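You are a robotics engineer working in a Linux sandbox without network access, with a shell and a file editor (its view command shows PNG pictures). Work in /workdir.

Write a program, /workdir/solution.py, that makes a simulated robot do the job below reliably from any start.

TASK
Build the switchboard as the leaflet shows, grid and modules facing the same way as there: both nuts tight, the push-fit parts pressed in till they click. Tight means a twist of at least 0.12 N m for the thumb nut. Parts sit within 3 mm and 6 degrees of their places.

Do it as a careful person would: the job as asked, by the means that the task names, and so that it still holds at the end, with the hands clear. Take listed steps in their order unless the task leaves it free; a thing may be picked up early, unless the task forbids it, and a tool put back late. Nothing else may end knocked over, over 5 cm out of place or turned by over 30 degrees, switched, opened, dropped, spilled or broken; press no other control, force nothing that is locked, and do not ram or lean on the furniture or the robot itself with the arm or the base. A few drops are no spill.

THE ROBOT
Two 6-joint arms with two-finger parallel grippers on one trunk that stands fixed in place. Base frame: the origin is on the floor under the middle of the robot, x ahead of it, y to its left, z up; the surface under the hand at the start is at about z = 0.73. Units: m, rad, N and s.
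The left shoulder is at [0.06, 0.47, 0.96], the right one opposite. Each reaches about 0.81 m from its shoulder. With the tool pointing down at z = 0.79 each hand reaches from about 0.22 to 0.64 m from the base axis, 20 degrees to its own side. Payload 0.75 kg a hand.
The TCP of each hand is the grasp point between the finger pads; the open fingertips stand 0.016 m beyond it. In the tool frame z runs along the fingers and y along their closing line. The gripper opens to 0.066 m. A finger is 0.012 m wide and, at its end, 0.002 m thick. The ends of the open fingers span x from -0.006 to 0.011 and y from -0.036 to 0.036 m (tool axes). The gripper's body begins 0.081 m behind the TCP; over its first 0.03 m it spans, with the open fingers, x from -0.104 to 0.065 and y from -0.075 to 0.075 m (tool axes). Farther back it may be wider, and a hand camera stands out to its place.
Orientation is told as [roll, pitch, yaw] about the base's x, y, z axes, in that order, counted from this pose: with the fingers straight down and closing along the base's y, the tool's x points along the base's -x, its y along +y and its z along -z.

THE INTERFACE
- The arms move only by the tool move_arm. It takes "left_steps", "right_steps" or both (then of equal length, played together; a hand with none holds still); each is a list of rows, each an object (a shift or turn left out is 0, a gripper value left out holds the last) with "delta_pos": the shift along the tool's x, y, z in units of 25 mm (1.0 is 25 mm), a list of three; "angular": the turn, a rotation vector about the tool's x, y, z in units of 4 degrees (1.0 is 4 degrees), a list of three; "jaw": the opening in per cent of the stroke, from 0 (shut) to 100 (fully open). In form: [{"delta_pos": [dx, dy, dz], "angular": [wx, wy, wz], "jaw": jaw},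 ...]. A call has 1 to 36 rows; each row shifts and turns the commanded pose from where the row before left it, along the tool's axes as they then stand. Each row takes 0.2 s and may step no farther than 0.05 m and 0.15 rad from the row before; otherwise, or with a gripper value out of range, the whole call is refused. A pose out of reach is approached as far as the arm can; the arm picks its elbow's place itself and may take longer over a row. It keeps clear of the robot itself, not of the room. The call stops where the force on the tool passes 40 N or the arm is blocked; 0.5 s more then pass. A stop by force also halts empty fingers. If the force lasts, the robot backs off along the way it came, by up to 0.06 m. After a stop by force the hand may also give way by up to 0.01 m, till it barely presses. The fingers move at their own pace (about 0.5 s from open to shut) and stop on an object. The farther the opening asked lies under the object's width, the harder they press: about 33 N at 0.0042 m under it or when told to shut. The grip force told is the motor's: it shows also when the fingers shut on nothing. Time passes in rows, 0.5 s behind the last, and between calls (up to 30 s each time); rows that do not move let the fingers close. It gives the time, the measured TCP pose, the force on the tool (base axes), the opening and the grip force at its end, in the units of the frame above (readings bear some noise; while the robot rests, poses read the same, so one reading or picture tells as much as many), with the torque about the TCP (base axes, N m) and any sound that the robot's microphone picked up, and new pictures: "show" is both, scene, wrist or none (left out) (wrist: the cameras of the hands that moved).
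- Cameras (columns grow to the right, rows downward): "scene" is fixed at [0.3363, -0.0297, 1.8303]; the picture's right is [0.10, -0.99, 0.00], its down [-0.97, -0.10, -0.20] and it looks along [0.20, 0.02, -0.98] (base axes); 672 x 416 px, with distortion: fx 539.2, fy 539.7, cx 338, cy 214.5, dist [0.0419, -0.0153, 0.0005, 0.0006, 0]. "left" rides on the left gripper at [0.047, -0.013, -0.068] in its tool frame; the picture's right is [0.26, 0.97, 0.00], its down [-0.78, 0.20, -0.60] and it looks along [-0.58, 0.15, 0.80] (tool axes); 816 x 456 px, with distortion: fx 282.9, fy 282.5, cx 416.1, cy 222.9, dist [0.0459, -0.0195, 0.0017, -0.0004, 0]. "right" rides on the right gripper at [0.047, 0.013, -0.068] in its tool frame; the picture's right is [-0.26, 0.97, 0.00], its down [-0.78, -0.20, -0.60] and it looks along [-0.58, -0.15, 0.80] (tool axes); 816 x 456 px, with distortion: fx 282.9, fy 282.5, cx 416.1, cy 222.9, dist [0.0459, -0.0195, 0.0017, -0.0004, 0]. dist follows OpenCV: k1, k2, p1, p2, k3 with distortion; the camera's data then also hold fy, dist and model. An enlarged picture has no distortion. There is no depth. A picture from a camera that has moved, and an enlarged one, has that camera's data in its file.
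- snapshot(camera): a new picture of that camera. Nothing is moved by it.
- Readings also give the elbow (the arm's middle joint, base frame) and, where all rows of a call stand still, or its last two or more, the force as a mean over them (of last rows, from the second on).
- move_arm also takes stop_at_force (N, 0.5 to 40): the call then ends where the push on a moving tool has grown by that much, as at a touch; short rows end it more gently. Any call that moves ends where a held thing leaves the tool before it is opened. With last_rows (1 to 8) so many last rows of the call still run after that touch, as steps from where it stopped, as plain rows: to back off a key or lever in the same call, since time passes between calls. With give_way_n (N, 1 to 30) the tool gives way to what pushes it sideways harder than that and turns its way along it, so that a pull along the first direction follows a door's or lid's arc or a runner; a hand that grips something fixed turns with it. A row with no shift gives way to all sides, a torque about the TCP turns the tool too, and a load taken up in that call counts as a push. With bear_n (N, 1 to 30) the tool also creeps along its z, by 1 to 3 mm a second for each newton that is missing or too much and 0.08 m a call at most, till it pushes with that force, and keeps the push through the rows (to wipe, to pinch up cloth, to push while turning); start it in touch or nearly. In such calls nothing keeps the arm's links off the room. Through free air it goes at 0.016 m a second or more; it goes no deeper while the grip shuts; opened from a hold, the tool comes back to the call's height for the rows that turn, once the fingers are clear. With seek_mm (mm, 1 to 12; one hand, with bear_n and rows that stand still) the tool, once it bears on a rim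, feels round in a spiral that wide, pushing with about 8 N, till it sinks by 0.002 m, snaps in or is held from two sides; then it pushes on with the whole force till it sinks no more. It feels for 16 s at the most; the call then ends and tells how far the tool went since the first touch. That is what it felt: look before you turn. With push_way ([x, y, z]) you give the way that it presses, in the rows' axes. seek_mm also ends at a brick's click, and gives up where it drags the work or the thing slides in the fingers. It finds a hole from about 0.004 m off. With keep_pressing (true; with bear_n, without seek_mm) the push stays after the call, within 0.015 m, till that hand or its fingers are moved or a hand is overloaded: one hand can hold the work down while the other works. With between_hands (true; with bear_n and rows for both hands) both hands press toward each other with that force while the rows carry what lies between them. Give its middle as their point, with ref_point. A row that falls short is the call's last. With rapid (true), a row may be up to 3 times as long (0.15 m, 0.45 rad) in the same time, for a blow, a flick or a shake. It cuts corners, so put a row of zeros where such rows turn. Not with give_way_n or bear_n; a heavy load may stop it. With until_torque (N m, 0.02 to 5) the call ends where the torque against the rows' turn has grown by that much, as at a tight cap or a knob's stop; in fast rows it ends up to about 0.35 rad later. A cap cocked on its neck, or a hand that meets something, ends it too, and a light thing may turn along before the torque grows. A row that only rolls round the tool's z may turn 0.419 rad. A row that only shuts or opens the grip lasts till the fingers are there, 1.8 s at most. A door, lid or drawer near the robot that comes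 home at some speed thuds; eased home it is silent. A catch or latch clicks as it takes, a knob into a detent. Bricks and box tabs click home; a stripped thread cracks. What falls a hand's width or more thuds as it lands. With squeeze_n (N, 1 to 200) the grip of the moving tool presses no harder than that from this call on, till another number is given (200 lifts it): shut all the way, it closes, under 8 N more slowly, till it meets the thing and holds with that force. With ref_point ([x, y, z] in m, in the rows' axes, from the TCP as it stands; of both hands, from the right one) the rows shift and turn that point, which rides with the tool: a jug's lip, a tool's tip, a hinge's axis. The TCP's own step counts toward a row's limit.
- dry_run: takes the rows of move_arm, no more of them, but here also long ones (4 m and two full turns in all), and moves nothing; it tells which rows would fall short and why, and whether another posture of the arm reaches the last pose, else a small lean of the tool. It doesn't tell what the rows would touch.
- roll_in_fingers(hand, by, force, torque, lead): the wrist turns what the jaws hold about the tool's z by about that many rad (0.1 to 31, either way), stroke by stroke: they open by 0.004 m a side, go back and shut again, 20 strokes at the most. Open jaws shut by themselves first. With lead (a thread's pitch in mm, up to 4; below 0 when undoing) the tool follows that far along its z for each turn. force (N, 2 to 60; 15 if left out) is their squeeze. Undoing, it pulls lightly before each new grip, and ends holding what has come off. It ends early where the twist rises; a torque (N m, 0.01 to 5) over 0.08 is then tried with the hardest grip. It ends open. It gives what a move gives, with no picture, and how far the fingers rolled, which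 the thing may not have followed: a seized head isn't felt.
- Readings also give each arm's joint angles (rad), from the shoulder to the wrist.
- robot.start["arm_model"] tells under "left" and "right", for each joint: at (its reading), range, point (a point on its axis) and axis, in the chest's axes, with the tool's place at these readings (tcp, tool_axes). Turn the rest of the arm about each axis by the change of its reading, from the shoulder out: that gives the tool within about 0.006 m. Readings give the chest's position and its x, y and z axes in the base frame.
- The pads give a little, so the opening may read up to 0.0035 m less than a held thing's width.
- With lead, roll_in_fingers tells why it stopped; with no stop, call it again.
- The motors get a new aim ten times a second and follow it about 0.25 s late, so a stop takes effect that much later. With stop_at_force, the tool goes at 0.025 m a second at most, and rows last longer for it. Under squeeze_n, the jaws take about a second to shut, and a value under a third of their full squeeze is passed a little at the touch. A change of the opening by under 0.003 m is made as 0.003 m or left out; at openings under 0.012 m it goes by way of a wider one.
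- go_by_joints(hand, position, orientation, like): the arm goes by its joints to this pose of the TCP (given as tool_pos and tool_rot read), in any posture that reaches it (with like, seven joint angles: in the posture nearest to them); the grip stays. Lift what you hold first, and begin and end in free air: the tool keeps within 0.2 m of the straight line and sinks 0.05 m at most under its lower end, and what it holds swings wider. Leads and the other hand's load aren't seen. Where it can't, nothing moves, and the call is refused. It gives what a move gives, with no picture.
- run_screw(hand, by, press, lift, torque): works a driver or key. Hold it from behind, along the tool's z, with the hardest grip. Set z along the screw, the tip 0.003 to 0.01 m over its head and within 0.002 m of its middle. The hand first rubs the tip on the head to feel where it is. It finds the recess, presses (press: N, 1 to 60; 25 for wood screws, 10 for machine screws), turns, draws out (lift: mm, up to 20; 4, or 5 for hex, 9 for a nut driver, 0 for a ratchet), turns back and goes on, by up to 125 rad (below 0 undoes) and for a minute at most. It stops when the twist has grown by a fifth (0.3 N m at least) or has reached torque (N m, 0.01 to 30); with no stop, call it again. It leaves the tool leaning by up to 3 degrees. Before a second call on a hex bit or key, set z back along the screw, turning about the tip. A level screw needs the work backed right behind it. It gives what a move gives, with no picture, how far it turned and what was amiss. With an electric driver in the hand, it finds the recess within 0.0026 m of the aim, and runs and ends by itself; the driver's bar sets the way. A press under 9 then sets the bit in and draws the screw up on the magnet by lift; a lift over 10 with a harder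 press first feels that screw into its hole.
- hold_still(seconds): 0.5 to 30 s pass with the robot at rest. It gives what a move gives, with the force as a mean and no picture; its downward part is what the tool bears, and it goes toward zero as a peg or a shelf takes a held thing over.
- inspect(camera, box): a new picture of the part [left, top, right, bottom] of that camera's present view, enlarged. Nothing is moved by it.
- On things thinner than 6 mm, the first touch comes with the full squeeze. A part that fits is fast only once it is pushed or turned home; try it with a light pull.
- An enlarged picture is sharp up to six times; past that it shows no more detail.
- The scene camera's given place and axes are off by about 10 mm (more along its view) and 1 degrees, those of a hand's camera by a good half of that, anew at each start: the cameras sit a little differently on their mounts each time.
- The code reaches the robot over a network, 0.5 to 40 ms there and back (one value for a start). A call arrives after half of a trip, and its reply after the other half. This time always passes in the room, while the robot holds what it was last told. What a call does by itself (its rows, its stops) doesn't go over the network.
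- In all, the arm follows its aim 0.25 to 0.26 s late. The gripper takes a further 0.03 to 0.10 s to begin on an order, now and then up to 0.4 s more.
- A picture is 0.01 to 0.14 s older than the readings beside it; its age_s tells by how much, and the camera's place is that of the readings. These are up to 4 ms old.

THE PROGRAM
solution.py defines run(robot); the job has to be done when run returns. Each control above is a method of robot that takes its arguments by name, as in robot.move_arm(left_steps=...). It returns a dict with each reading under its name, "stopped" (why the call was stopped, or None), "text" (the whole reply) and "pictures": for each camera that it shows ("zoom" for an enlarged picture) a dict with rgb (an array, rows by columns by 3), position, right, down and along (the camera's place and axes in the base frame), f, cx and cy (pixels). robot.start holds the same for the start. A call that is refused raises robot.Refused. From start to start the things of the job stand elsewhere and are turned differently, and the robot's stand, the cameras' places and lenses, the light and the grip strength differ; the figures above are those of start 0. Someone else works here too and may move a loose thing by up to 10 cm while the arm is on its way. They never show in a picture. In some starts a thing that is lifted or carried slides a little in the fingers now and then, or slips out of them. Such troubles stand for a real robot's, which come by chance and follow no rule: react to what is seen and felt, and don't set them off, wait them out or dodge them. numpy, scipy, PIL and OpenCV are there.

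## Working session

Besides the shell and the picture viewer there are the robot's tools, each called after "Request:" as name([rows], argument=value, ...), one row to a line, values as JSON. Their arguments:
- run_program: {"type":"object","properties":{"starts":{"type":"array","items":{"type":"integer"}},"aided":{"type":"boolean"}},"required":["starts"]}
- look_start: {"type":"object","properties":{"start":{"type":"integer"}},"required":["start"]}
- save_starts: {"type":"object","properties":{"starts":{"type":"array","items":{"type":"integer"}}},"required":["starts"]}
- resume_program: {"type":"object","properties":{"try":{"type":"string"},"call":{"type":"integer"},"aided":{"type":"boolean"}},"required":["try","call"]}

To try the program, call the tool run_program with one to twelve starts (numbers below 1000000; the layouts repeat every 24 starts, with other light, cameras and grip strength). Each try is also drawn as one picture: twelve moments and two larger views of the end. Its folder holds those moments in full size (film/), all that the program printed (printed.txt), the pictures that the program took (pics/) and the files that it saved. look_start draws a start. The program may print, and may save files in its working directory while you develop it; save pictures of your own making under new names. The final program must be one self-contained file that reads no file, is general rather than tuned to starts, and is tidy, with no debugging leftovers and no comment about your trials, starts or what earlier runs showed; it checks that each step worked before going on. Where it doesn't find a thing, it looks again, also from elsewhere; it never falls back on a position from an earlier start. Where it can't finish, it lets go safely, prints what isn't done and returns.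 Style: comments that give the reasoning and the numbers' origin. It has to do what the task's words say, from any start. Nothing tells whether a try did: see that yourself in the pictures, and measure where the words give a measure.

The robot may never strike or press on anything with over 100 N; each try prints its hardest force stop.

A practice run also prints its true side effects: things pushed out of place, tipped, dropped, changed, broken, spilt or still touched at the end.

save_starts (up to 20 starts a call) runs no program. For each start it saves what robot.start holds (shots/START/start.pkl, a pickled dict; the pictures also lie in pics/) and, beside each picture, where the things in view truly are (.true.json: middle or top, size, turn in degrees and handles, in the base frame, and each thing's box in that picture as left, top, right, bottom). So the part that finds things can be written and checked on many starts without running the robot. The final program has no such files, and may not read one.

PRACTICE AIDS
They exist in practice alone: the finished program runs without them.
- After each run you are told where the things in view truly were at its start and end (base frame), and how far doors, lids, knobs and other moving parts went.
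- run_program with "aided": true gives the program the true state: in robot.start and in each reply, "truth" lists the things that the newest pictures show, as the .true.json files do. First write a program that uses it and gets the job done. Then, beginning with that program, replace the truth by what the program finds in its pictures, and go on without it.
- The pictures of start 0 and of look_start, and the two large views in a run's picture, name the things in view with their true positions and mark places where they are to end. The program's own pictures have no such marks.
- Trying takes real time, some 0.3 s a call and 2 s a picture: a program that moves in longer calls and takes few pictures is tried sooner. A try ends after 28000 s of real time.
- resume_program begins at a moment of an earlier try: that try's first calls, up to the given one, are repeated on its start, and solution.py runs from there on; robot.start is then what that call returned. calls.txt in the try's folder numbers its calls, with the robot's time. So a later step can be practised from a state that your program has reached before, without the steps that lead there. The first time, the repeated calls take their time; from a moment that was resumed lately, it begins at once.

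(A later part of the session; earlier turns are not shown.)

```bash
cd /workdir && cat src/25_search.py src/30_chart.py src/40_arm.py
```

```text
# --------------------------------------------------------------------------------------
# Searching: colour suggests places, the outline confirms one, the markings tell which
# part it is and which way it faces.
# --------------------------------------------------------------------------------------

CELL = 4 * MM
# The table between the robot's stand, the leaflet and the two walls.
FIELD = np.stack(np.meshgrid(np.arange(0.23, 0.82, CELL), np.arange(-0.6, 0.6, CELL), indexing="ij"), -1)
# Parts that have the same outline, and the turns (degrees) that leave it as it is.
LOOKALIKES = [(WIDE, (0, 90, 180, 270)), (("switch", "pilot", "fuse"), (0, 180)), (BARS, (0,)),
              (("case",), (0, 180)), (("grid",), (0, 180))]


def tone(colour):
    """Colours on a scale where light only adds a constant; gloss and shade count less than hue."""
    level = np.log(np.asarray(colour, float) + 15)
    return level - 0.6 * level.mean(-1, keepdims=True)


def likely_places(picture, shape, bodies, count):
    """Points over the table where a patch has the shape's size and colour and is none of the bodies."""
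    top = lattice(0.6 * shape.low * (1, 1, 0), 0.6 * shape.high * (1, 1, 0), shape.radius / 20)
    depth, paint, _ = shape.cast(UP, unit(top - UP))
    hit = np.isfinite(depth)
    wanted = np.median(tone(paint[hit]), axis=0) - tone(TABLE_GREY)
    points = np.dstack([FIELD, np.full(FIELD.shape[:2], TABLE + 1 - np.median(depth[hit]))])
    pixels = picture.project(points)
    rays = unit(points - picture.eye).reshape(-1, 3)
    free = picture.inside(pixels) & (cast(picture.eye, rays, bodies)[3] < 0).reshape(FIELD.shape[:2])
    free = cv2.erode(free.astype(np.uint8), np.ones((3, 3))) > 0
    if free.sum() < 500:
        return []
    tones = tone(picture.sample(pixels))
    # The table is the smooth surface that most of the cells follow.
    x, y = np.moveaxis(FIELD - (0.5, 0), -1, 0)
    terms = np.dstack([x ** i * y ** j for i in range(3) for j in range(3)])
    A, b = terms[free][::5], tones[free][::5]
    off = b - np.percentile(b, 60, axis=0)
    for width in 0.2, 0.15, 0.1, 0.07:
        weight = 1 / (1 + (norm(off)[:, None] / width) ** 2)
        table = np.linalg.lstsq(A * weight, b * weight, rcond=None)[0]
        off = b - A @ table
    tones -= terms @ table
    share = tones @ wanted / (wanted @ wanted)
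    liking = np.clip(np.minimum(share, 1) - norm(tones - share[..., None] * wanted) / norm(wanted), 0, 1) * free
    size = shape.radius / 2.5 / CELL
    liking = cv2.GaussianBlur(liking, (0, 0), size) - cv2.GaussianBlur(liking, (0, 0), 3 * size)
    peaks = (liking >= cv2.dilate(liking, np.ones((7, 7)))) & (liking > 0.02)
    return points[peaks][np.argsort(-liking[peaks])[:count]]


def outline_near(picture, kind, place, others):
    """The best fit of a part that stands on the table near this place: its score and its pose."""
    shape, found = SHAPES[kind], []
    radius = min(10 * MM + 0.7 * shape.radius, 55 * MM)
    # Which edges show depends on the turn, so they are worked out anew every 30 degrees.
    for yaw in [0] if kind in ROUND else range(-165, 0, 30):
        T = pose((*place[:2], TABLE), rz(yaw * DEG))
        turns = [0.0] if kind in ROUND else np.arange(-12.5, 15, 5) * DEG
        found += [(score, D @ T) for score, D in slide(Edges(picture, shape, T, others), radius, turns, 2)]
    found = sorted(found, key=lambda f: -f[0])[:3]
    spreads = [on_table(1.5 + 0.03 * shape.radius / MM, 2), on_table(1, 1)]
    return max([settle(picture, shape, T, spreads, others) for score, T in found if score > 0.15] + [(0.0, None)],
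               key=lambda f: f[0])


def likeness(picture, bodies, others):
    """For each of some bodies of one outline: the share of the colours in and round it that it explains."""
    shape, T = bodies[0]
    outline = picture.project(apply(T, shape.hull))
    pace = min(shape.radius / 30, 2 * MM) / picture.scale(T[:3, 3])
    low, high = np.maximum(outline.min(0) - 6 * pace, 0), np.minimum(outline.max(0) + 6 * pace, picture.size - 1)
    if (high - low).min() < 12 * pace:
        return np.zeros(len(bodies))
    pixels = np.stack(np.meshgrid(*[np.arange(a, b, pace) for a, b in zip(low, high)]), -1)
    rays = picture.rays(pixels)
    which = cast(picture.eye, rays, [bodies[0], *others])[3].reshape(pixels.shape[:2])
    near = (cv2.dilate((which == 0).astype(np.uint8), np.ones((9, 9))) > 0) & (which <= 0)
    if (which == 0).sum() < max(300, 0.5 * (cast(picture.eye, rays, bodies[:1])[3] == 0).sum()):
        return np.zeros(len(bodies))
    blur = max(1.0, 0.9 / pace)
    seen, shares = tone(picture.sample(pixels, max(0.5, 0.9 * pace)))[near], []
    for body in bodies:
        _, paint, light, _ = cast(picture.eye, rays, [body, *others])
        drawn = tone(cv2.GaussianBlur((paint * light[:, None]).reshape(*near.shape, 3), (0, 0), blur))[near]
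        shares.append(1 - (seen - drawn).var(0).sum() / (seen.var(0).sum() + drawn.var(0).sum()))
    return np.array(shares)


def identify(picture, kind, T, others):
    """The kind and facing that suit this outline best: edge score, likeness, kind and pose."""
    kinds, turns = next((group for group in LOOKALIKES if kind in group[0]), ((kind,), (0,)))
    # Pilot and fuse look the same both ways round, and keep the facing that they have.
    options = [(other, T @ pose(R=rz(angle * DEG))) for other in kinds for angle in turns
               if not (angle and other in ("pilot", "fuse"))]
    bodies = [(SHAPES[other], turned) for other, turned in options]
    scores = np.array([settle(picture, *body, [spread_of(4, 1)], others)[0] for body in bodies])
    shares = likeness(picture, bodies, others)
    best = (scores + shares).argmax()
    return scores[best], shares[best], *options[best]


# --------------------------------------------------------------------------------------
# The chart: one Kalman filter over the parts' poses and the errors of arms and cameras.
# Every picture improves all of them, so the motors' readings come to give the true pose.
# --------------------------------------------------------------------------------------

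AGREES = 0.5  # a body in its true pose has 0.7 to 0.9 of its edges agree, one elsewhere under 0.35


class Frame:
    """An uncertain pose that rides on a parent (None: the table); errors are in its own axes."""

    def __init__(self, chart, parent, T, spread, shape=None):
        self.chart, self.shape = chart, shape
        self.slot = slice(len(chart.P), len(chart.P) + 6)
        chart.frames.append(self)
        chart.P = np.pad(chart.P, (0, 6))
        self.put(parent, T, spread)

    def put(self, parent, T, spread):
        """Forgets what was known of the frame and sets it at T."""
        self.parent = parent
        self.local = T if parent is None else inv(parent.T) @ T
        self.chart.P[self.slot] = self.chart.P[:, self.slot] = 0
        self.doubt(spread)

    def doubt(self, spread):
        self.chart.P[self.slot, self.slot] += np.diag(spread ** 2)

    @property
    def T(self):
        return self.local if self.parent is None else self.parent.T @ self.local

    @property
    def p(self):
        return self.T[:3, 3]

    @property
    def body(self):
        return self.shape, self.T

    def own_slopes(self, about):
        T = self.T
        R = T[:3, :3]
        return np.block([[R, np.cross(R.T, about - T[:3, 3]).T], [np.zeros((3, 3)), R]])

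    def slopes(self, about):
        """The frame's twist about a point for a unit of each error in the chart."""
        A = np.zeros((6, len(self.chart.P))) if self.parent is None else self.parent.slopes(about)
        A[:, self.slot] = self.own_slopes(about)
        return A

    def correct(self, change):
        self.local = self.local @ pose(change[:3], turn(change[3:]))


class Chart:
    def __init__(self):
        self.frames, self.P = [], np.zeros((0, 0))

    def tie(self, frame, camera):
        """Notes that the frame was placed by this camera's picture, and so shares the camera's errors."""
        A = frame.slopes(frame.p) - camera.slopes(frame.p)
        H = np.vstack([np.cross(unit(frame.p - camera.p), A[:3].T).T / MM, A[5] / (2 * DEG)])
        PH = self.P @ H.T
        self.P -= PH @ np.linalg.solve(H @ PH + np.eye(4), PH.T)

    def learn(self, picture, camera, frames, hiding=()):
        """Corrects the chart by those frames that agree with the picture; gives each one's score."""
        picture.T = camera.T
        bodies = {frame: frame.body for frame in frames}
        sets = {frame: Edges(picture, *bodies[frame], [bodies[f] for f in frames if f is not frame] + list(hiding))
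                for frame in frames}
        sets = {frame: edges for frame, edges in sets.items() if edges.weight.sum() >= 16}
        scores = {}
        while sets:
            A = np.vstack([frame.slopes(edges.about) - camera.slopes(edges.about) for frame, edges in sets.items()])
            PA = self.P @ A.T
            fit = Fit(list(sets.values()), A @ PA, coarse=True)
            scores.update(zip(sets, fit.scores))
            if min(fit.scores) > AGREES:
                change = PA @ fit.pull
                for frame in self.frames:
                    frame.correct(change[frame.slot])
                self.P -= PA @ fit.gain @ PA.T
                self.P = (self.P + self.P.T) / 2
                picture.T = camera.T
                break
            sets = {frame: edges for frame, edges in sets.items() if scores[frame] > AGREES}
        return scores


# --------------------------------------------------------------------------------------
# The arms. Lengths and joint ranges are those of robot.start["arm_model"].
# --------------------------------------------------------------------------------------

UPPER_ARM, ELBOW_BEND, FOREARM, HAND = np.hypot(0.05955, 0.3), np.arctan2(0.05955, 0.3), 0.3, 0.1997
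# Kept off the joints' stops, and off the straight elbow and wrist where a joint loses its say.
LOWEST, HIGHEST = np.array([[-1.6, -0.8, 0.5, -1.5, 0.25, -2.95], [1.6, 1.18, 2.7, 1.5, 2.1, 2.95]])
STIFFNESS = np.array([400, 230, 650, 45, 180, 10])  # N m/rad, from readings while pressing on the table
STROKE = 0.066
DOWN = np.diag([-1.0, 1, -1])
TIP = np.array([3.8, 0, 16]) * MM  # midway between the fingertips, in the tool's frame


class Joints(Frame):
    """The tool as seen from the shoulder; its six errors are the zero points of the joints."""

    def __init__(self, chart, stand, sign):
        self.sign, self.zeros, self.angles, self.rest = sign, np.zeros(6), np.zeros(6), np.eye(4)
        super().__init__(chart, stand, np.eye(4), np.array([0.012, 0.012, 0.015, 0.04, 0.05, 0.03]))

    def forward(self, q):
        """The tool's pose, and each joint's axis with a point on it."""
        upper = rz(self.sign * q[0]) @ ry(q[1])
        fore = upper @ ry(q[2]) @ rz(self.sign * q[3])
        R = fore @ ry(q[4]) @ rz(self.sign * q[5])
        elbow = UPPER_ARM * (upper @ ry(ELBOW_BEND))[:, 2]
        wrist = elbow + FOREARM * fore[:, 2]
        axes = [self.sign * UP, upper[:, 1], upper[:, 1], self.sign * fore[:, 2], fore[:, 1], self.sign * R[:, 2]]
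        return pose(wrist + HAND * R[:, 2], R), np.array(axes), np.array([0 * UP, 0 * UP, elbow, wrist, wrist, wrist])

    def backward(self, T):
        """The angles for a pose or an array of poses, elbow up; beyond reach the elbow comes out straight."""
        x, y, z = np.moveaxis(T[..., :3, 3] - HAND * T[..., :3, 2], -1, 0)
        swing = np.arctan2(y, x)
        bend = np.arccos(np.clip((x * x + y * y + z * z - UPPER_ARM ** 2 - FOREARM ** 2) / (2 * UPPER_ARM * FOREARM), -1, 1))
        rise = np.arctan2(np.hypot(x, y), z) - np.arctan2(FOREARM * np.sin(bend), UPPER_ARM + FOREARM * np.cos(bend))
        # The tool's three axes as seen along the forearm's own three.
        ahead, left, up = np.moveaxis(T[..., :3, :3], (-2, -1), (0, 1))
        out, side = np.cos(swing) * ahead + np.sin(swing) * left, np.cos(swing) * left - np.sin(swing) * ahead
        c, s = np.cos(rise + bend), np.sin(rise + bend)
        under, along = c * out - s * up, s * out + c * up
        return np.stack([self.sign * swing, rise - ELBOW_BEND, bend + ELBOW_BEND, self.sign * np.arctan2(side[2], under[2]),
                         np.arccos(np.clip(along[2], -1, 1)), self.sign * np.arctan2(along[1], -along[0])], -1)

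    def read(self, angles, T):
        # The angles are rounded more coarsely than the pose; `rest` makes up the difference.
        self.angles, self.rest = angles, inv(self.forward(angles)[0]) @ T
        self.correct(np.zeros(6))

    def own_slopes(self, about):
        _, axes, points = self.forward(self.angles + self.zeros)
        stand = self.parent.T
        axes = axes @ stand[:3, :3].T
        return np.c_[np.cross(axes, about - apply(stand, points)), axes].T

    def correct(self, change):
        self.zeros = self.zeros + change
        self.local = self.forward(self.angles + self.zeros)[0] @ self.rest


class Arm:
    """Moves the tool to true poses, allowing for what the chart knows and for the joints' friction."""

    def __init__(self, robot, chart, side):
        self.robot, self.side, self.sign = robot, side, 1.0 if side == "right" else -1.0
        self.shoulder = pose((0.06, -0.47 * self.sign, 0.96))
        self.stand = Frame(chart, None, self.shoulder, spread_of((7, 4, 4), 0.5))
        self.joints = Joints(chart, self.stand, self.sign)
        self.tool = Frame(chart, self.joints, np.eye(4), np.zeros(6))
        self.heard = ""
        self.take(robot.start)
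        mount = inv(self.reading) @ Picture(robot.start["pictures"][side]).T
        self.camera = Frame(chart, self.tool, self.tool.T @ mount, spread_of(4.5, 0.35))
        self.regain()

    def take(self, reply):
        def value(name):
            return np.array(reply[f"{self.side}_{name}"], float)
        self.reply = reply
        self.heard += str(reply.get("heard", ""))
        self.reading = pose(value("tool_pos"), Rotation.from_euler("xyz", value("tool_rot")).as_matrix() @ DOWN)
        self.force, self.torque, self.gap = value("force"), value("torque"), float(value("finger_gap"))
        # The third of the seven angles belongs to no joint.
        self.joints.read(np.delete(value("joint angles"), 2), inv(self.shoulder) @ self.reading)
        # The encoders count in steps of 1.5 mrad, which leaves this much open at each new pose.
        self.tool.put(self.joints, self.joints.T, spread_of(0.35, 0.08))
        self.tool.shape = finger_shape(round(self.gap, 4))

    @property
    def angles(self):
        return self.angles_for(self.tool.T)

    def angles_for(self, T):
        return self.joints.backward(inv(self.stand.T) @ T)

    def pose_for(self, angles):
        return self.stand.T @ self.joints.forward(angles)[0]

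    def margin(self, T):
        """How far (rad) the joints are from their limits in this pose; below 0 it is out of reach."""
        q = self.angles_for(T)
        return np.minimum(q - LOWEST, HIGHEST - q).min(-1)

    def order_for(self, angles):
        """The angles to command so that the joints come to rest at these true ones."""
        self.way = np.clip(self.way + (angles - self.aim) / 0.002, -1, 1)
        self.aim, self.wanted = angles, None
        # Fitted to readings (mrad): shoulder and elbow sag under the arm's weight, and friction,
        # which grows with that load, stops each joint short on the side that it comes from.
        upper, fore = np.sin(angles[1] + ELBOW_BEND), np.sin(angles[1] + angles[2])
        sag = np.array([0, 19.6 * upper + 11.5 * fore, 8.2 * fore, 0, 0, 0])
        friction = np.array([2.7, 3.9 + 14.1 * upper + 8.3 * fore, 4 + 4.6 * fore, 3.2, 4.2, 3.7])
        return angles - self.joints.zeros + (self.way * friction - sag) / 1000

    def set_joints(self, angles):
        """A short move by the joints. It repeats to 0.3 mm, where rows end up to 1 mm off."""
        order = self.order_for(angles)
        self.command = self.shoulder @ self.joints.forward(order)[0]
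        turned = Rotation.from_matrix(self.command[:3, :3] @ DOWN).as_euler("xyz")
        self.take(self.robot.go_by_joints(hand=self.side, position=self.command[:3, 3].tolist(),
                                          orientation=turned.tolist(), like=np.insert(order, 2, 0).tolist()))

    def rest(self):
        """The joints creep on for 0.3 s after a move, and pictures are up to 0.14 s old."""
        self.take(self.robot.hold_still(seconds=0.5))

    def regain(self):
        """Commands the pose that the tool has. Rows add to the command, which is unknown after a stop."""
        self.aim, self.way, self.trim = self.angles, np.zeros(6), np.zeros(6)
        self.set_joints(self.aim)

    def rows_to(self, order):
        """Rows from the commanded pose to that of new angles, within the limits of 0.05 m and 0.15 rad."""
        before, self.command = self.command, self.shoulder @ self.joints.forward(order)[0]
        step = inv(before) @ self.command
        n = int(max(norm(step[:3, 3]) / 0.048, norm(turn_of(step)) / 0.145)) + 1
        each = turn_of(step) / n
        return [{"delta_pos": (turn(-each * k) @ step[:3, 3] / n / 0.025).tolist(), "angular": (each / (4 * DEG)).tolist()}
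                for k in range(n)]

    def send(self, rows, gap=None, **options):
        """Plays rows; False if they were cut short."""
        if gap is not None:
            rows[0] = dict(rows[0], jaw=float(np.clip(100 * gap / STROKE, 0, 100)))
        for first in range(0, len(rows), 36):
            self.take(self.robot.move_arm(**{f"{self.side}_steps": rows[first:first + 36]}, **options))
            if self.reply["stopped"]:
                self.regain()
                return False
        return True

    def follow(self, poses, gap=None, **options):
        return self.send([row for T in poses for row in self.rows_to(self.order_for(self.angles_for(T)))], gap, **options)

    def grip(self, gap, **options):
        return self.send([{}], gap, **options)

    @property
    def goal(self):
        return self.pose_for(self.aim)

    def line(self, T, step=20 * MM, start=None):
        """Poses on the straight way to T, slowing down toward its end."""
        start = self.goal if start is None else start
        twist = twist_of(T @ inv(start), start[:3, 3])
        n = int(1.3 * max(norm(twist[:3]) / step, norm(twist[3:]) / 0.1)) + 1
        return [twist_pose(twist * (1 - (1 - k / n) ** 1.5), start[:3, 3]) @ start for k in range(1, n + 1)]

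    def arc(self, start, end, step):
        """Poses between two others by turning the joints evenly, at a steady height of the tips."""
        a, b = self.angles_for(start), self.angles_for(end)
        low, high = apply(start, TIP)[2], apply(end, TIP)[2]
        n = int(1.3 * max(norm(end[:3, 3] - start[:3, 3]) / step, np.abs(b - a).max() / 0.16)) + 1
        shares = [0.5 * k / n + 0.25 - 0.25 * np.cos(np.pi * k / n) for k in range(1, n + 1)]
        poses = [self.pose_for(a + share * (b - a)) for share in shares]
        return [raised(T, max(0.0, low + share * (high - low) - apply(T, TIP)[2])) for T, share in zip(poses, shares)]

    def miss(self, T):
        """How far the tool is from T, as the way that a point 30 mm from the tips has yet to go."""
        twist = twist_of(T @ inv(self.tool.T), apply(T, TIP))
        return np.hypot(norm(twist[:3]), 30 * MM * norm(twist[3:]))

    def counted(self, angles):
        """The pose that the encoders give at these true angles."""
        return self.shoulder @ self.joints.forward(angles - self.joints.zeros)[0]

    def land(self, T, run_up=True):
        """Comes down to a pose close by, trimmed by what the joints missed in the landing just before."""
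        if self.wanted is not None:
            short = twist_of(self.wanted @ inv(self.counted(self.angles)), apply(self.wanted, TIP))
            self.trim = np.clip(self.trim + 0.6 * short, -spread_of(4, 1), spread_of(4, 1))
        end = self.angles_for(twist_pose(self.trim, apply(T, TIP)) @ T)
        if run_up:
            # Every joint turns at least 4 mrad, so that its friction ends on a known side.
            run = self.angles_for(T) - self.angles_for(raised(T, 4 * MM))
            self.set_joints(end - np.where(run < 0, -1, 1) * np.maximum(np.abs(run), 0.004))
        self.set_joints(end)
        self.rest()
        self.wanted = self.counted(self.angles_for(T))

    def reach(self, T, within):
        """Lands until the tool is that near to T; False if it stays 2 mm farther off."""
        for count in range(4):
            self.land(T, run_up=count > 0)
            if self.miss(T) < within:
                break
        return self.miss(T) < within + 2 * MM

    def push(self, force, point):
        """Commands each joint as far beyond its aim as it takes to bear straight down on a point."""
        aim = self.aim
        order = self.order_for(aim - force * self.joints.own_slopes(point)[2] / STIFFNESS)
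        self.aim = aim
        return self.send(self.rows_to(order))

    def roll(self, angle, pace=0.4, **options):
        """Turns the last joint alone, clockwise as seen from above."""
        rows = int(abs(angle) / pace) + 1
        self.command = self.command @ pose(R=rz(angle))
        self.aim = self.aim + np.r_[np.zeros(5), self.sign * angle]
        return self.send([{"angular": [0, 0, angle / rows / (4 * DEG)]}] * rows, **options)

    def picture(self):
        picture = Picture(self.robot.snapshot(camera=self.side)["pictures"][self.side])
        picture.T = self.camera.T
        return picture
```

```bash
cd /workdir && cat src/50_grasp.py src/60_bench.py src/64_plan.py
```

```text
# --------------------------------------------------------------------------------------
# Grasps. The pads always lie flat on two faces; the tool may lean about its closing line,
# which lengthens the arm's reach without tilting the part.
# --------------------------------------------------------------------------------------

Grasp = collections.namedtuple("Grasp", "T width opening cost")


# The rail, the bracket behind it and the hand camera (mm, tool frame), each with 5 mm to spare.
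HAND_BODY = MM * np.vstack([lattice((-30, -80, -105), (38, 80, -68), 14), lattice((-115, -28, -140), (-55, 28, -90), 14),
                            lattice((35, -28, -92), (68, 28, -60), 14)])


def hand_points(gap):
    """Points on the hand's surface, in the tool's frame."""
    share = np.linspace(0, 1, 16)[:, None, None] ** 1.5
    tip = np.array([(x, y, 16) for x in (-1.2, 3.8, 8.8) for y in (0, 2)])
    root = np.array([(x, y, -44) for x in (-22, 3, 28) for y in (4, 22)])
    finger = (tip + share * (root - tip)).reshape(-1, 3) * MM + (0, gap / 2, 0)
    return np.vstack([finger, finger * (1, -1, 1), HAND_BODY])


def room(points, bodies):
    """The least distance from the points to the bodies, up to 20 mm."""
    least = 20 * MM
    for shape, T in bodies:
        near = points[norm(points - apply(T, shape.middle)) < shape.radius + least]
        if len(near):
            least = min(least, shape.distance(apply(inv(T), near)).min())
    return least


def tool_at(tip, yaw, lean=0.0):
    R = rz(yaw) @ ry(lean) @ DOWN
    return pose(np.asarray(tip, float) - R @ TIP, R)


@functools.lru_cache(maxsize=None)
def grasps_of(kind, to_fit):
    """Grasps in the part's frame. In the case there is room for the fingers only along y."""
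    size = SHAPES[kind].high - SHAPES[kind].low
    if kind in ("nut", "knob"):
        height, ways = 3.0, [(yaw, size[0]) for yaw in range(0, 360, 30)]
    else:
        height, width = {"grid": (5.5, 14 * MM), "cover": (17.5, 24.4 * MM)}.get(kind, (20.0 if kind in MODULES else 8.0, size[1]))
        ways = [(0, width), (180, width)]
        if not to_fit and size[0] < STROKE - 5 * MM:
            ways += [(90, size[0]), (270, size[0])]
    found = []
    for (yaw, width), lean in itertools.product(ways, range(-36, 37, 6)):
        # Leaning lowers a corner of the 10 mm tip; the pad's middle, 4 mm up, stays over the part's.
        slant = np.sin(lean * DEG)
        tip = rz(yaw * DEG) @ (-4 * slant, 0, height + 3 * abs(slant)) * MM
        found.append(Grasp(tool_at(tip, yaw * DEG, lean * DEG), width, min(width + 10 * MM, STROKE), (lean / 20) ** 2 + (width > 50 * MM)))
    return found


# --------------------------------------------------------------------------------------
# The bench: both arms, and where the parts are.
# --------------------------------------------------------------------------------------

KIT = ["case", "grid", "cover", *[kind for kind, _, _ in WINDOWS], *BARS, "knob", "nut", "nut"]
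LARGE = KIT[:3]
# All that a hand can hide from the scene camera, with that camera's error added.
HAND_BLOCK = Shape([Solid([(x * a, y * b, z) for x, y, z in ((25, 55, 30), (110, 95, -70), (110, 60, -230))
                           for a in (-1, 1) for b in (-1, 1)], BLACK)], 4)
# Places (x, y on the arm's own side, degrees toward the middle) from which a hand camera overlooks the table.
LOOKOUTS = [(0.45, 0.15, 17), (0.52, 0.33, 85), (0.3, 0.33, 70), (0.28, 0.42, 0)]


class Setback(Exception):
    """A step did not come out as it should; it is worth looking again and retrying."""


class Part(Frame):
    def __init__(self, chart, kind):
        super().__init__(chart, None, np.eye(4), np.zeros(6), SHAPES[kind])
        self.kind = kind
        self.lost = True  # its pose is unknown
        self.missed = False  # the last picture that should have shown it did not
        self.seat = np.eye(4) if kind == "case" else None  # the seat in the case that it has been put in


class Bench:
    def __init__(self, robot):
        self.robot, self.chart = robot, Chart()
        self.arms = [Arm(robot, self.chart, side) for side in ("left", "right")]
        self.scene = Frame(self.chart, None, Picture(robot.start["pictures"]["scene"]).T, spread_of((10, 10, 20), 1))
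        self.parts = [Part(self.chart, kind) for kind in KIT]
        self.case, self.grid, self.cover = self.parts[:3]
        self.parked = set()

    def known(self):
        return [part for part in self.parts if not part.lost]

    def loose(self):
        return [part for part in self.known() if part.parent is None and part.kind not in LARGE]

    def bodies(self, *but):
        return [part.body for part in self.known() if part not in but]

    def held(self, arm):
        return next((part for part in self.known() if part.parent is arm.tool), None)

    def cross(self, arm, T, gap=None):
        """Goes up, across with 18 mm to spare over the tallest part, and down to T."""
        load, arm.trim = self.held(arm), np.zeros(6)
        points = hand_points(arm.gap)
        if load:
            points = np.vstack([points, apply(load.local, load.shape.hull)])
        level = max([TABLE + 0.05] + [apply(U, shape.hull)[:, 2].max() for shape, U in self.bodies(load)]) + 18 * MM
        start, end = (raised(U, max(0.0, level - apply(U, points)[:, 2].min())) for U in (arm.goal, T))
        poses = arm.line(start) + arm.arc(start, end, (28 if load else 40) * MM)
        if end[2, 3] > T[2, 3]:
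            poses += [end] + arm.line(T, start=end)
        if not arm.follow(poses, gap):
            raise Setback(f"the {arm.side} arm was stopped on its way")

    def park(self, arm):
        """Takes the arm out of the other one's way and of the scene camera's view."""
        if arm not in self.parked:
            self.cross(arm, tool_at((0.33, -0.49 * arm.sign, TABLE + 0.14), 0))
            self.parked.add(arm)

    def travel(self, arm, T, gap=None):
        for other in self.arms:
            if other is not arm:
                self.park(other)
        self.parked.discard(arm)
        self.cross(arm, T, gap)

    def study(self, picture, camera, hiding):
        for part in self.known():
            part.doubt(spread_of((0.1, 0.1, 0.01), (0.01, 0.01, 0.05)))
        scores = self.chart.learn(picture, camera, self.known(), hiding)
        seen = set()
        for part, score in scores.items():
            # A part in its seat vouches for those that it is fitted to, which it may hide.
            while score > AGREES and isinstance(part, Part):
                seen.add(part)
                part = part.parent
        for part in seen | {part for part in scores if picture.scale(part.p) < 0.9 * MM}:
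            part.missed = part not in seen
        return seen

    def look(self, arm):
        """Takes a hand picture and gives the parts that are where the chart has them."""
        self.view = arm.picture()
        return self.study(self.view, arm.camera, [arm.tool.body])

    def zoom(self, wide, point, radius):
        """An enlarged scene picture round a point, with about 0.5 mm to a pixel."""
        wide.T = self.scene.T
        half = np.minimum(wide.size / wide.size[1] * max(0.1, radius + 0.02) / wide.scale(point), wide.size / 2 - 1)
        middle = np.clip(wide.project(point), half, wide.size - 1 - half)
        reply = self.robot.inspect(camera="scene", box=[round(v) for v in np.r_[middle - half, middle + half]])
        picture = Picture(reply["pictures"]["zoom"])
        picture.T = self.scene.T
        return picture

    def search(self, wide, camera, hiding):
        """Looks for the lost parts in a picture, the large ones first."""
        def lost(kind):
            return next((part for part in self.parts if part.lost and part.kind == kind), None)
        for wanted in filter(lost, dict.fromkeys(KIT)):
            shape = SHAPES[wanted]
            for place in likely_places(wide, shape, self.bodies() + hiding, 14):
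                if not lost(wanted):
                    break
                picture = self.zoom(wide, place, 1.3 * shape.radius) if camera is self.scene else wide
                score, T = outline_near(picture, wanted, place, self.bodies() + hiding)
                if score < 0.35:
                    continue
                # True parts score 0.7 and more and have a likeness of 0.5 and more; false ones 0.56 and 0.3.
                score, share, kind, T = identify(picture, wanted, T, self.bodies() + hiding)
                part = lost(kind)
                if part and score > 0.6 and share > 0.35 and room(apply(T, shape.points), self.bodies()) > -2 * MM:
                    part.lost = part.missed = False
                    part.put(None, T, on_table(50, 10))
                    self.chart.tie(part, camera)

    def confirm(self, wide, hiding):
        """Checks each known part that the scene camera has in view."""
        seen = set()
        for part in self.known():
            if part not in seen and part.parent is None and wide.inside(wide.project(part.p)):
                seen |= self.study(self.zoom(wide, part.p, part.shape.radius), self.scene, hiding)
        for part in seen:
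            part.missed = False

    def survey(self):
        """Brings the chart up to date: anything loose may have been moved meanwhile."""
        for arm in self.arms:
            self.park(arm)
        hands = [(HAND_BLOCK, arm.tool.T) for arm in self.arms]
        wide = Picture(self.robot.snapshot(camera="scene")["pictures"]["scene"])
        wide.T = self.scene.T
        self.confirm(wide, hands)
        # Once the case carries other parts it no longer looks like itself, and is followed from where it was.
        laden = any(part.parent is self.case for part in self.parts)
        for mm in 10, 30:
            if laden and self.case.missed:
                self.case.doubt(on_table(mm, mm / 3))
                self.confirm(wide, hands)
        for part in self.parts[laden:]:
            part.lost |= part.missed and part.parent is None
        if len(self.known()) < len(KIT):
            self.search(wide, self.scene, hands)
            self.confirm(wide, hands)

    def lookout(self, arm, x, y, degrees):
        self.travel(arm, tool_at((x, -arm.sign * y, TABLE + 0.13), arm.sign * degrees * DEG), STROKE)
        return self.look(arm)

    def scout(self):
        """Looks with the hand cameras for what the scene camera did not find."""
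        for place, arm in itertools.product(LOOKOUTS, self.arms):
            if len(self.known()) < len(KIT):
                self.lookout(arm, *place)
                self.search(self.view, arm.camera, [arm.tool.body])

    def calibrate(self, arm):
        """Finds where the hand camera sits by the fingers in its picture, then the arm's errors by the parts."""
        picture = arm.picture()
        starts = [arm.tool.T @ pose(shift) for shift in itertools.product((-7 * MM, 0, 7 * MM), repeat=3)]
        _, T = max((settle(picture, arm.tool.shape, T, [spread_of(3, 0.01)]) for T in starts), key=lambda fit: fit[0])
        arm.camera.local = inv(T) @ arm.camera.T
        self.chart.learn(picture, arm.camera, [arm.tool])
        arm.grip(STROKE / 2)
        self.chart.learn(arm.picture(), arm.camera, [arm.tool])
        for place in LOOKOUTS[:2]:
            self.lookout(arm, *place)


# --------------------------------------------------------------------------------------
# Planning. With its tool upright an arm reaches 0.6 m from the shoulder. Case, grid and
# cover stand farther off, so they are pulled nearer, and what is in their way is moved first.
# --------------------------------------------------------------------------------------

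Hold = collections.namedtuple("Hold", "cost arm grasp")
FACING = rz(-90 * DEG)  # as in the leaflet, seen from the robot
WORKPLACE = pose((0.345, 0, TABLE), FACING)  # as near as the robot's stand lets the fingers come
REACHED = 0.58  # x at which the middle of grid or cover can be gripped
# Where the fingertips go to pull a large part, and their y once they bear on it (mm, its frame). The heavy
# case is pinched by its near wall; for grid and cover the shut fingers hook behind the rib and the near strip.
HOOKS = {"case": ((0, -70, 22), -71), "grid": ((0, 25, 7.5), 14), "cover": ((0, -32, 11), -49)}
SPOTS = lattice((0.29, -0.5, TABLE), (0.57, 0.48, TABLE), 0.02)


def strain(arm, T):
    """A cost for holding the tool at T (a pose or an array of them) and over it; infinite where the arm cannot."""
    q, margin = arm.angles_for(T), arm.margin(T)
    can = (margin > 0) & (arm.margin(raised(T, 0.06)) > -0.15) & (T[..., 0, 3] > 0.265)
    return np.where(can, 6 * np.maximum(0, 0.3 - margin) + 0.3 * q[..., 3] ** 2 + 0.05 * q[..., 5] ** 2, np.inf)


def crowding(T, gap, bodies):
    """A cost for how near the open hand comes to bodies, table and walls; infinite where it touches."""
    points = apply(T, hand_points(gap))
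    spare = room(points, bodies)
    if spare < 1 * MM or points[:, 2].min() < TABLE or np.abs(points[:, 1]).max() > 0.59:
        return np.inf
    return max(0.0, 1 - spare / (4 * MM))


def turns_of(kind, T):
    """The poses in which a part lies as at T."""
    return np.array([T @ pose(R=rz(a * DEG)) for a in range(0, 360, 30 if kind in ROUND else 360)])


class Planner(Bench):
    def seat_of(self, part):
        """Where the part is to go, in the case's frame."""
        return next(seat for kind, seat in self.to_do if kind == part.kind)

    def holds(self, part, candidates):
        """Those of the holds in which the part can be taken where it lies, the easiest first."""
        found, bodies = [], self.bodies(part)
        for cost, arm, grasp in candidates:
            cost += strain(arm, part.T @ grasp.T)
            if cost < np.inf:
                found.append(Hold(cost + crowding(part.T @ grasp.T, grasp.opening, bodies), arm, grasp))
        return sorted((hold for hold in found if hold.cost < np.inf), key=lambda hold: hold.cost)

    def any_holds(self, part):
        return self.holds(part, [Hold(g.cost, arm, g) for arm in self.arms for g in grasps_of(part.kind, False)])

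    def fitting_holds(self, part):
        """The holds in which the part can be put into its seat."""
        seats = turns_of(part.kind, (WORKPLACE if self.is_far(self.case) else self.case.T) @ self.seat_of(part))
        found = [Hold(grasp.cost + 1.5 * strain(arm, seats @ grasp.T).min(), arm, grasp)
                 for arm in self.arms for grasp in grasps_of(part.kind, True)]
        return sorted((hold for hold in found if hold.cost < np.inf), key=lambda hold: hold.cost)

    def is_far(self, part):
        limit = WORKPLACE[0, 3] + 0.04 if part is self.case else REACHED + 0.025
        return not part.lost and part.parent is None and part.p[0] > limit

    def haul(self, part, arm=None):
        """How a large part is pulled in: the arm, the tool's poses, and the part's pose at the end."""
        start = part.T if part.T[0, 1] > 0 else part.T @ pose(R=rz(np.pi))
        end = WORKPLACE if part is self.case else pose((REACHED, part.p[1], TABLE), FACING)
        hook, face = HOOKS[part.kind]
        first, last = apply(start, np.array(hook) * MM), apply(end, np.array((0, face, hook[2])) * MM)
        # The case goes to the arm that faces its near wall least, for that one's pads lie flattest on it.
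        arm = arm or min(self.arms, key=lambda a: (first - a.stand.p) @ start[:3, 1] if part is self.case else norm(first - a.stand.p))
        poses = []
        for share in np.linspace(0, 1, int(norm(last - first) / 0.01) + 2):
            tip = first + share * (last - first)
            out = (tip - arm.stand.p) * (1, 1, 0)
            yaw = np.arctan2(out[1], out[0])
            if part is self.case:
                yaw = arm.sign * np.pi / 2 + (1 - share) * yaw_of(start @ inv(end))
            # The tool points outward as far as it takes to keep the wrist within 0.58 m.
            lean = np.arcsin(np.clip((norm(out) - 0.578) / (HAND + TIP[2]), 0, 0.85))
            poses.append(twist_pose(np.r_[0, 0, 0, lean * unit(np.cross(out, UP))], tip) @ tool_at(tip, yaw))
        return arm, poses, end @ inv(start) @ part.T

    def lane(self, part):
        """Points that the part and the hand pass through while it is pulled in; it swings into line on the way."""
        _, poses, end = self.haul(part)
        block = lattice(part.shape.low + (0, 0, 5 * MM), part.shape.high * (1, 1, 0) + (0, 0, 5 * MM), 0.012)
        points = [apply(pose(p, R), block) for p in np.linspace(part.p, end[:3, 3], 12) for R in (part.T[:3, :3], end[:3, :3])]
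        points = np.vstack(points + [apply(T, hand_points(0)) for T in poses])
        return points[points[:, 2] < TABLE + 0.05]

    def in_the_way(self, part):
        lane = self.lane(part)
        return [other for other in self.loose() if room(lane, [other.body]) < 12 * MM]

    def spot_for(self, part, holds):
        """One of the holds, and a free place to set the part down in it, from which it is easily fitted."""
        taken = [apply(T, shape.points) for shape, T in self.bodies(part)]
        taken += [self.lane(large) for large in self.parts[:3] if self.is_far(large)]
        spare = cKDTree(np.vstack(taken)[:, :2]).query(SPOTS[:, :2])[0] - norm(part.shape.high[:2])
        spots, spare = SPOTS[spare > 0.018], spare[spare > 0.018]
        poses = np.array([pose(spot, rz(angle * DEG)) for spot in spots for angle in range(0, 360, 30)]).reshape(-1, 4, 4)
        now = np.array([hold.cost + strain(hold.arm, poses @ hold.grasp.T) for hold in holds])
        later = np.min([hold.cost + strain(hold.arm, poses @ hold.grasp.T) for hold in self.fitting_holds(part)], axis=0)
        # Short ways, the scene camera's view (the middle) and room for the fingers are preferred.
        liking = 2 * norm(spots - part.p) + 2 * np.abs(spots[:, 1]) + 100 * np.maximum(0, 0.035 - spare)
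        # Just beyond the case both arms can work, so that place is kept for handing parts over.
        liking += 4 * (norm(spots - WORKPLACE[:3, 3] - (0.125, 0.02, 0)) < 0.12)
        costs = now.min(0) + np.minimum(later, 15) + np.repeat(liking, 12)
        for index in np.argsort(costs)[:200]:
            hold, T = holds[now[:, index].argmin()], poses[index]
            if costs[index] + crowding(T @ hold.grasp.T, hold.grasp.opening, self.bodies(part)) < np.inf:
                return hold, T
        raise Setback(f"there is no free place for the {part.kind}")
```

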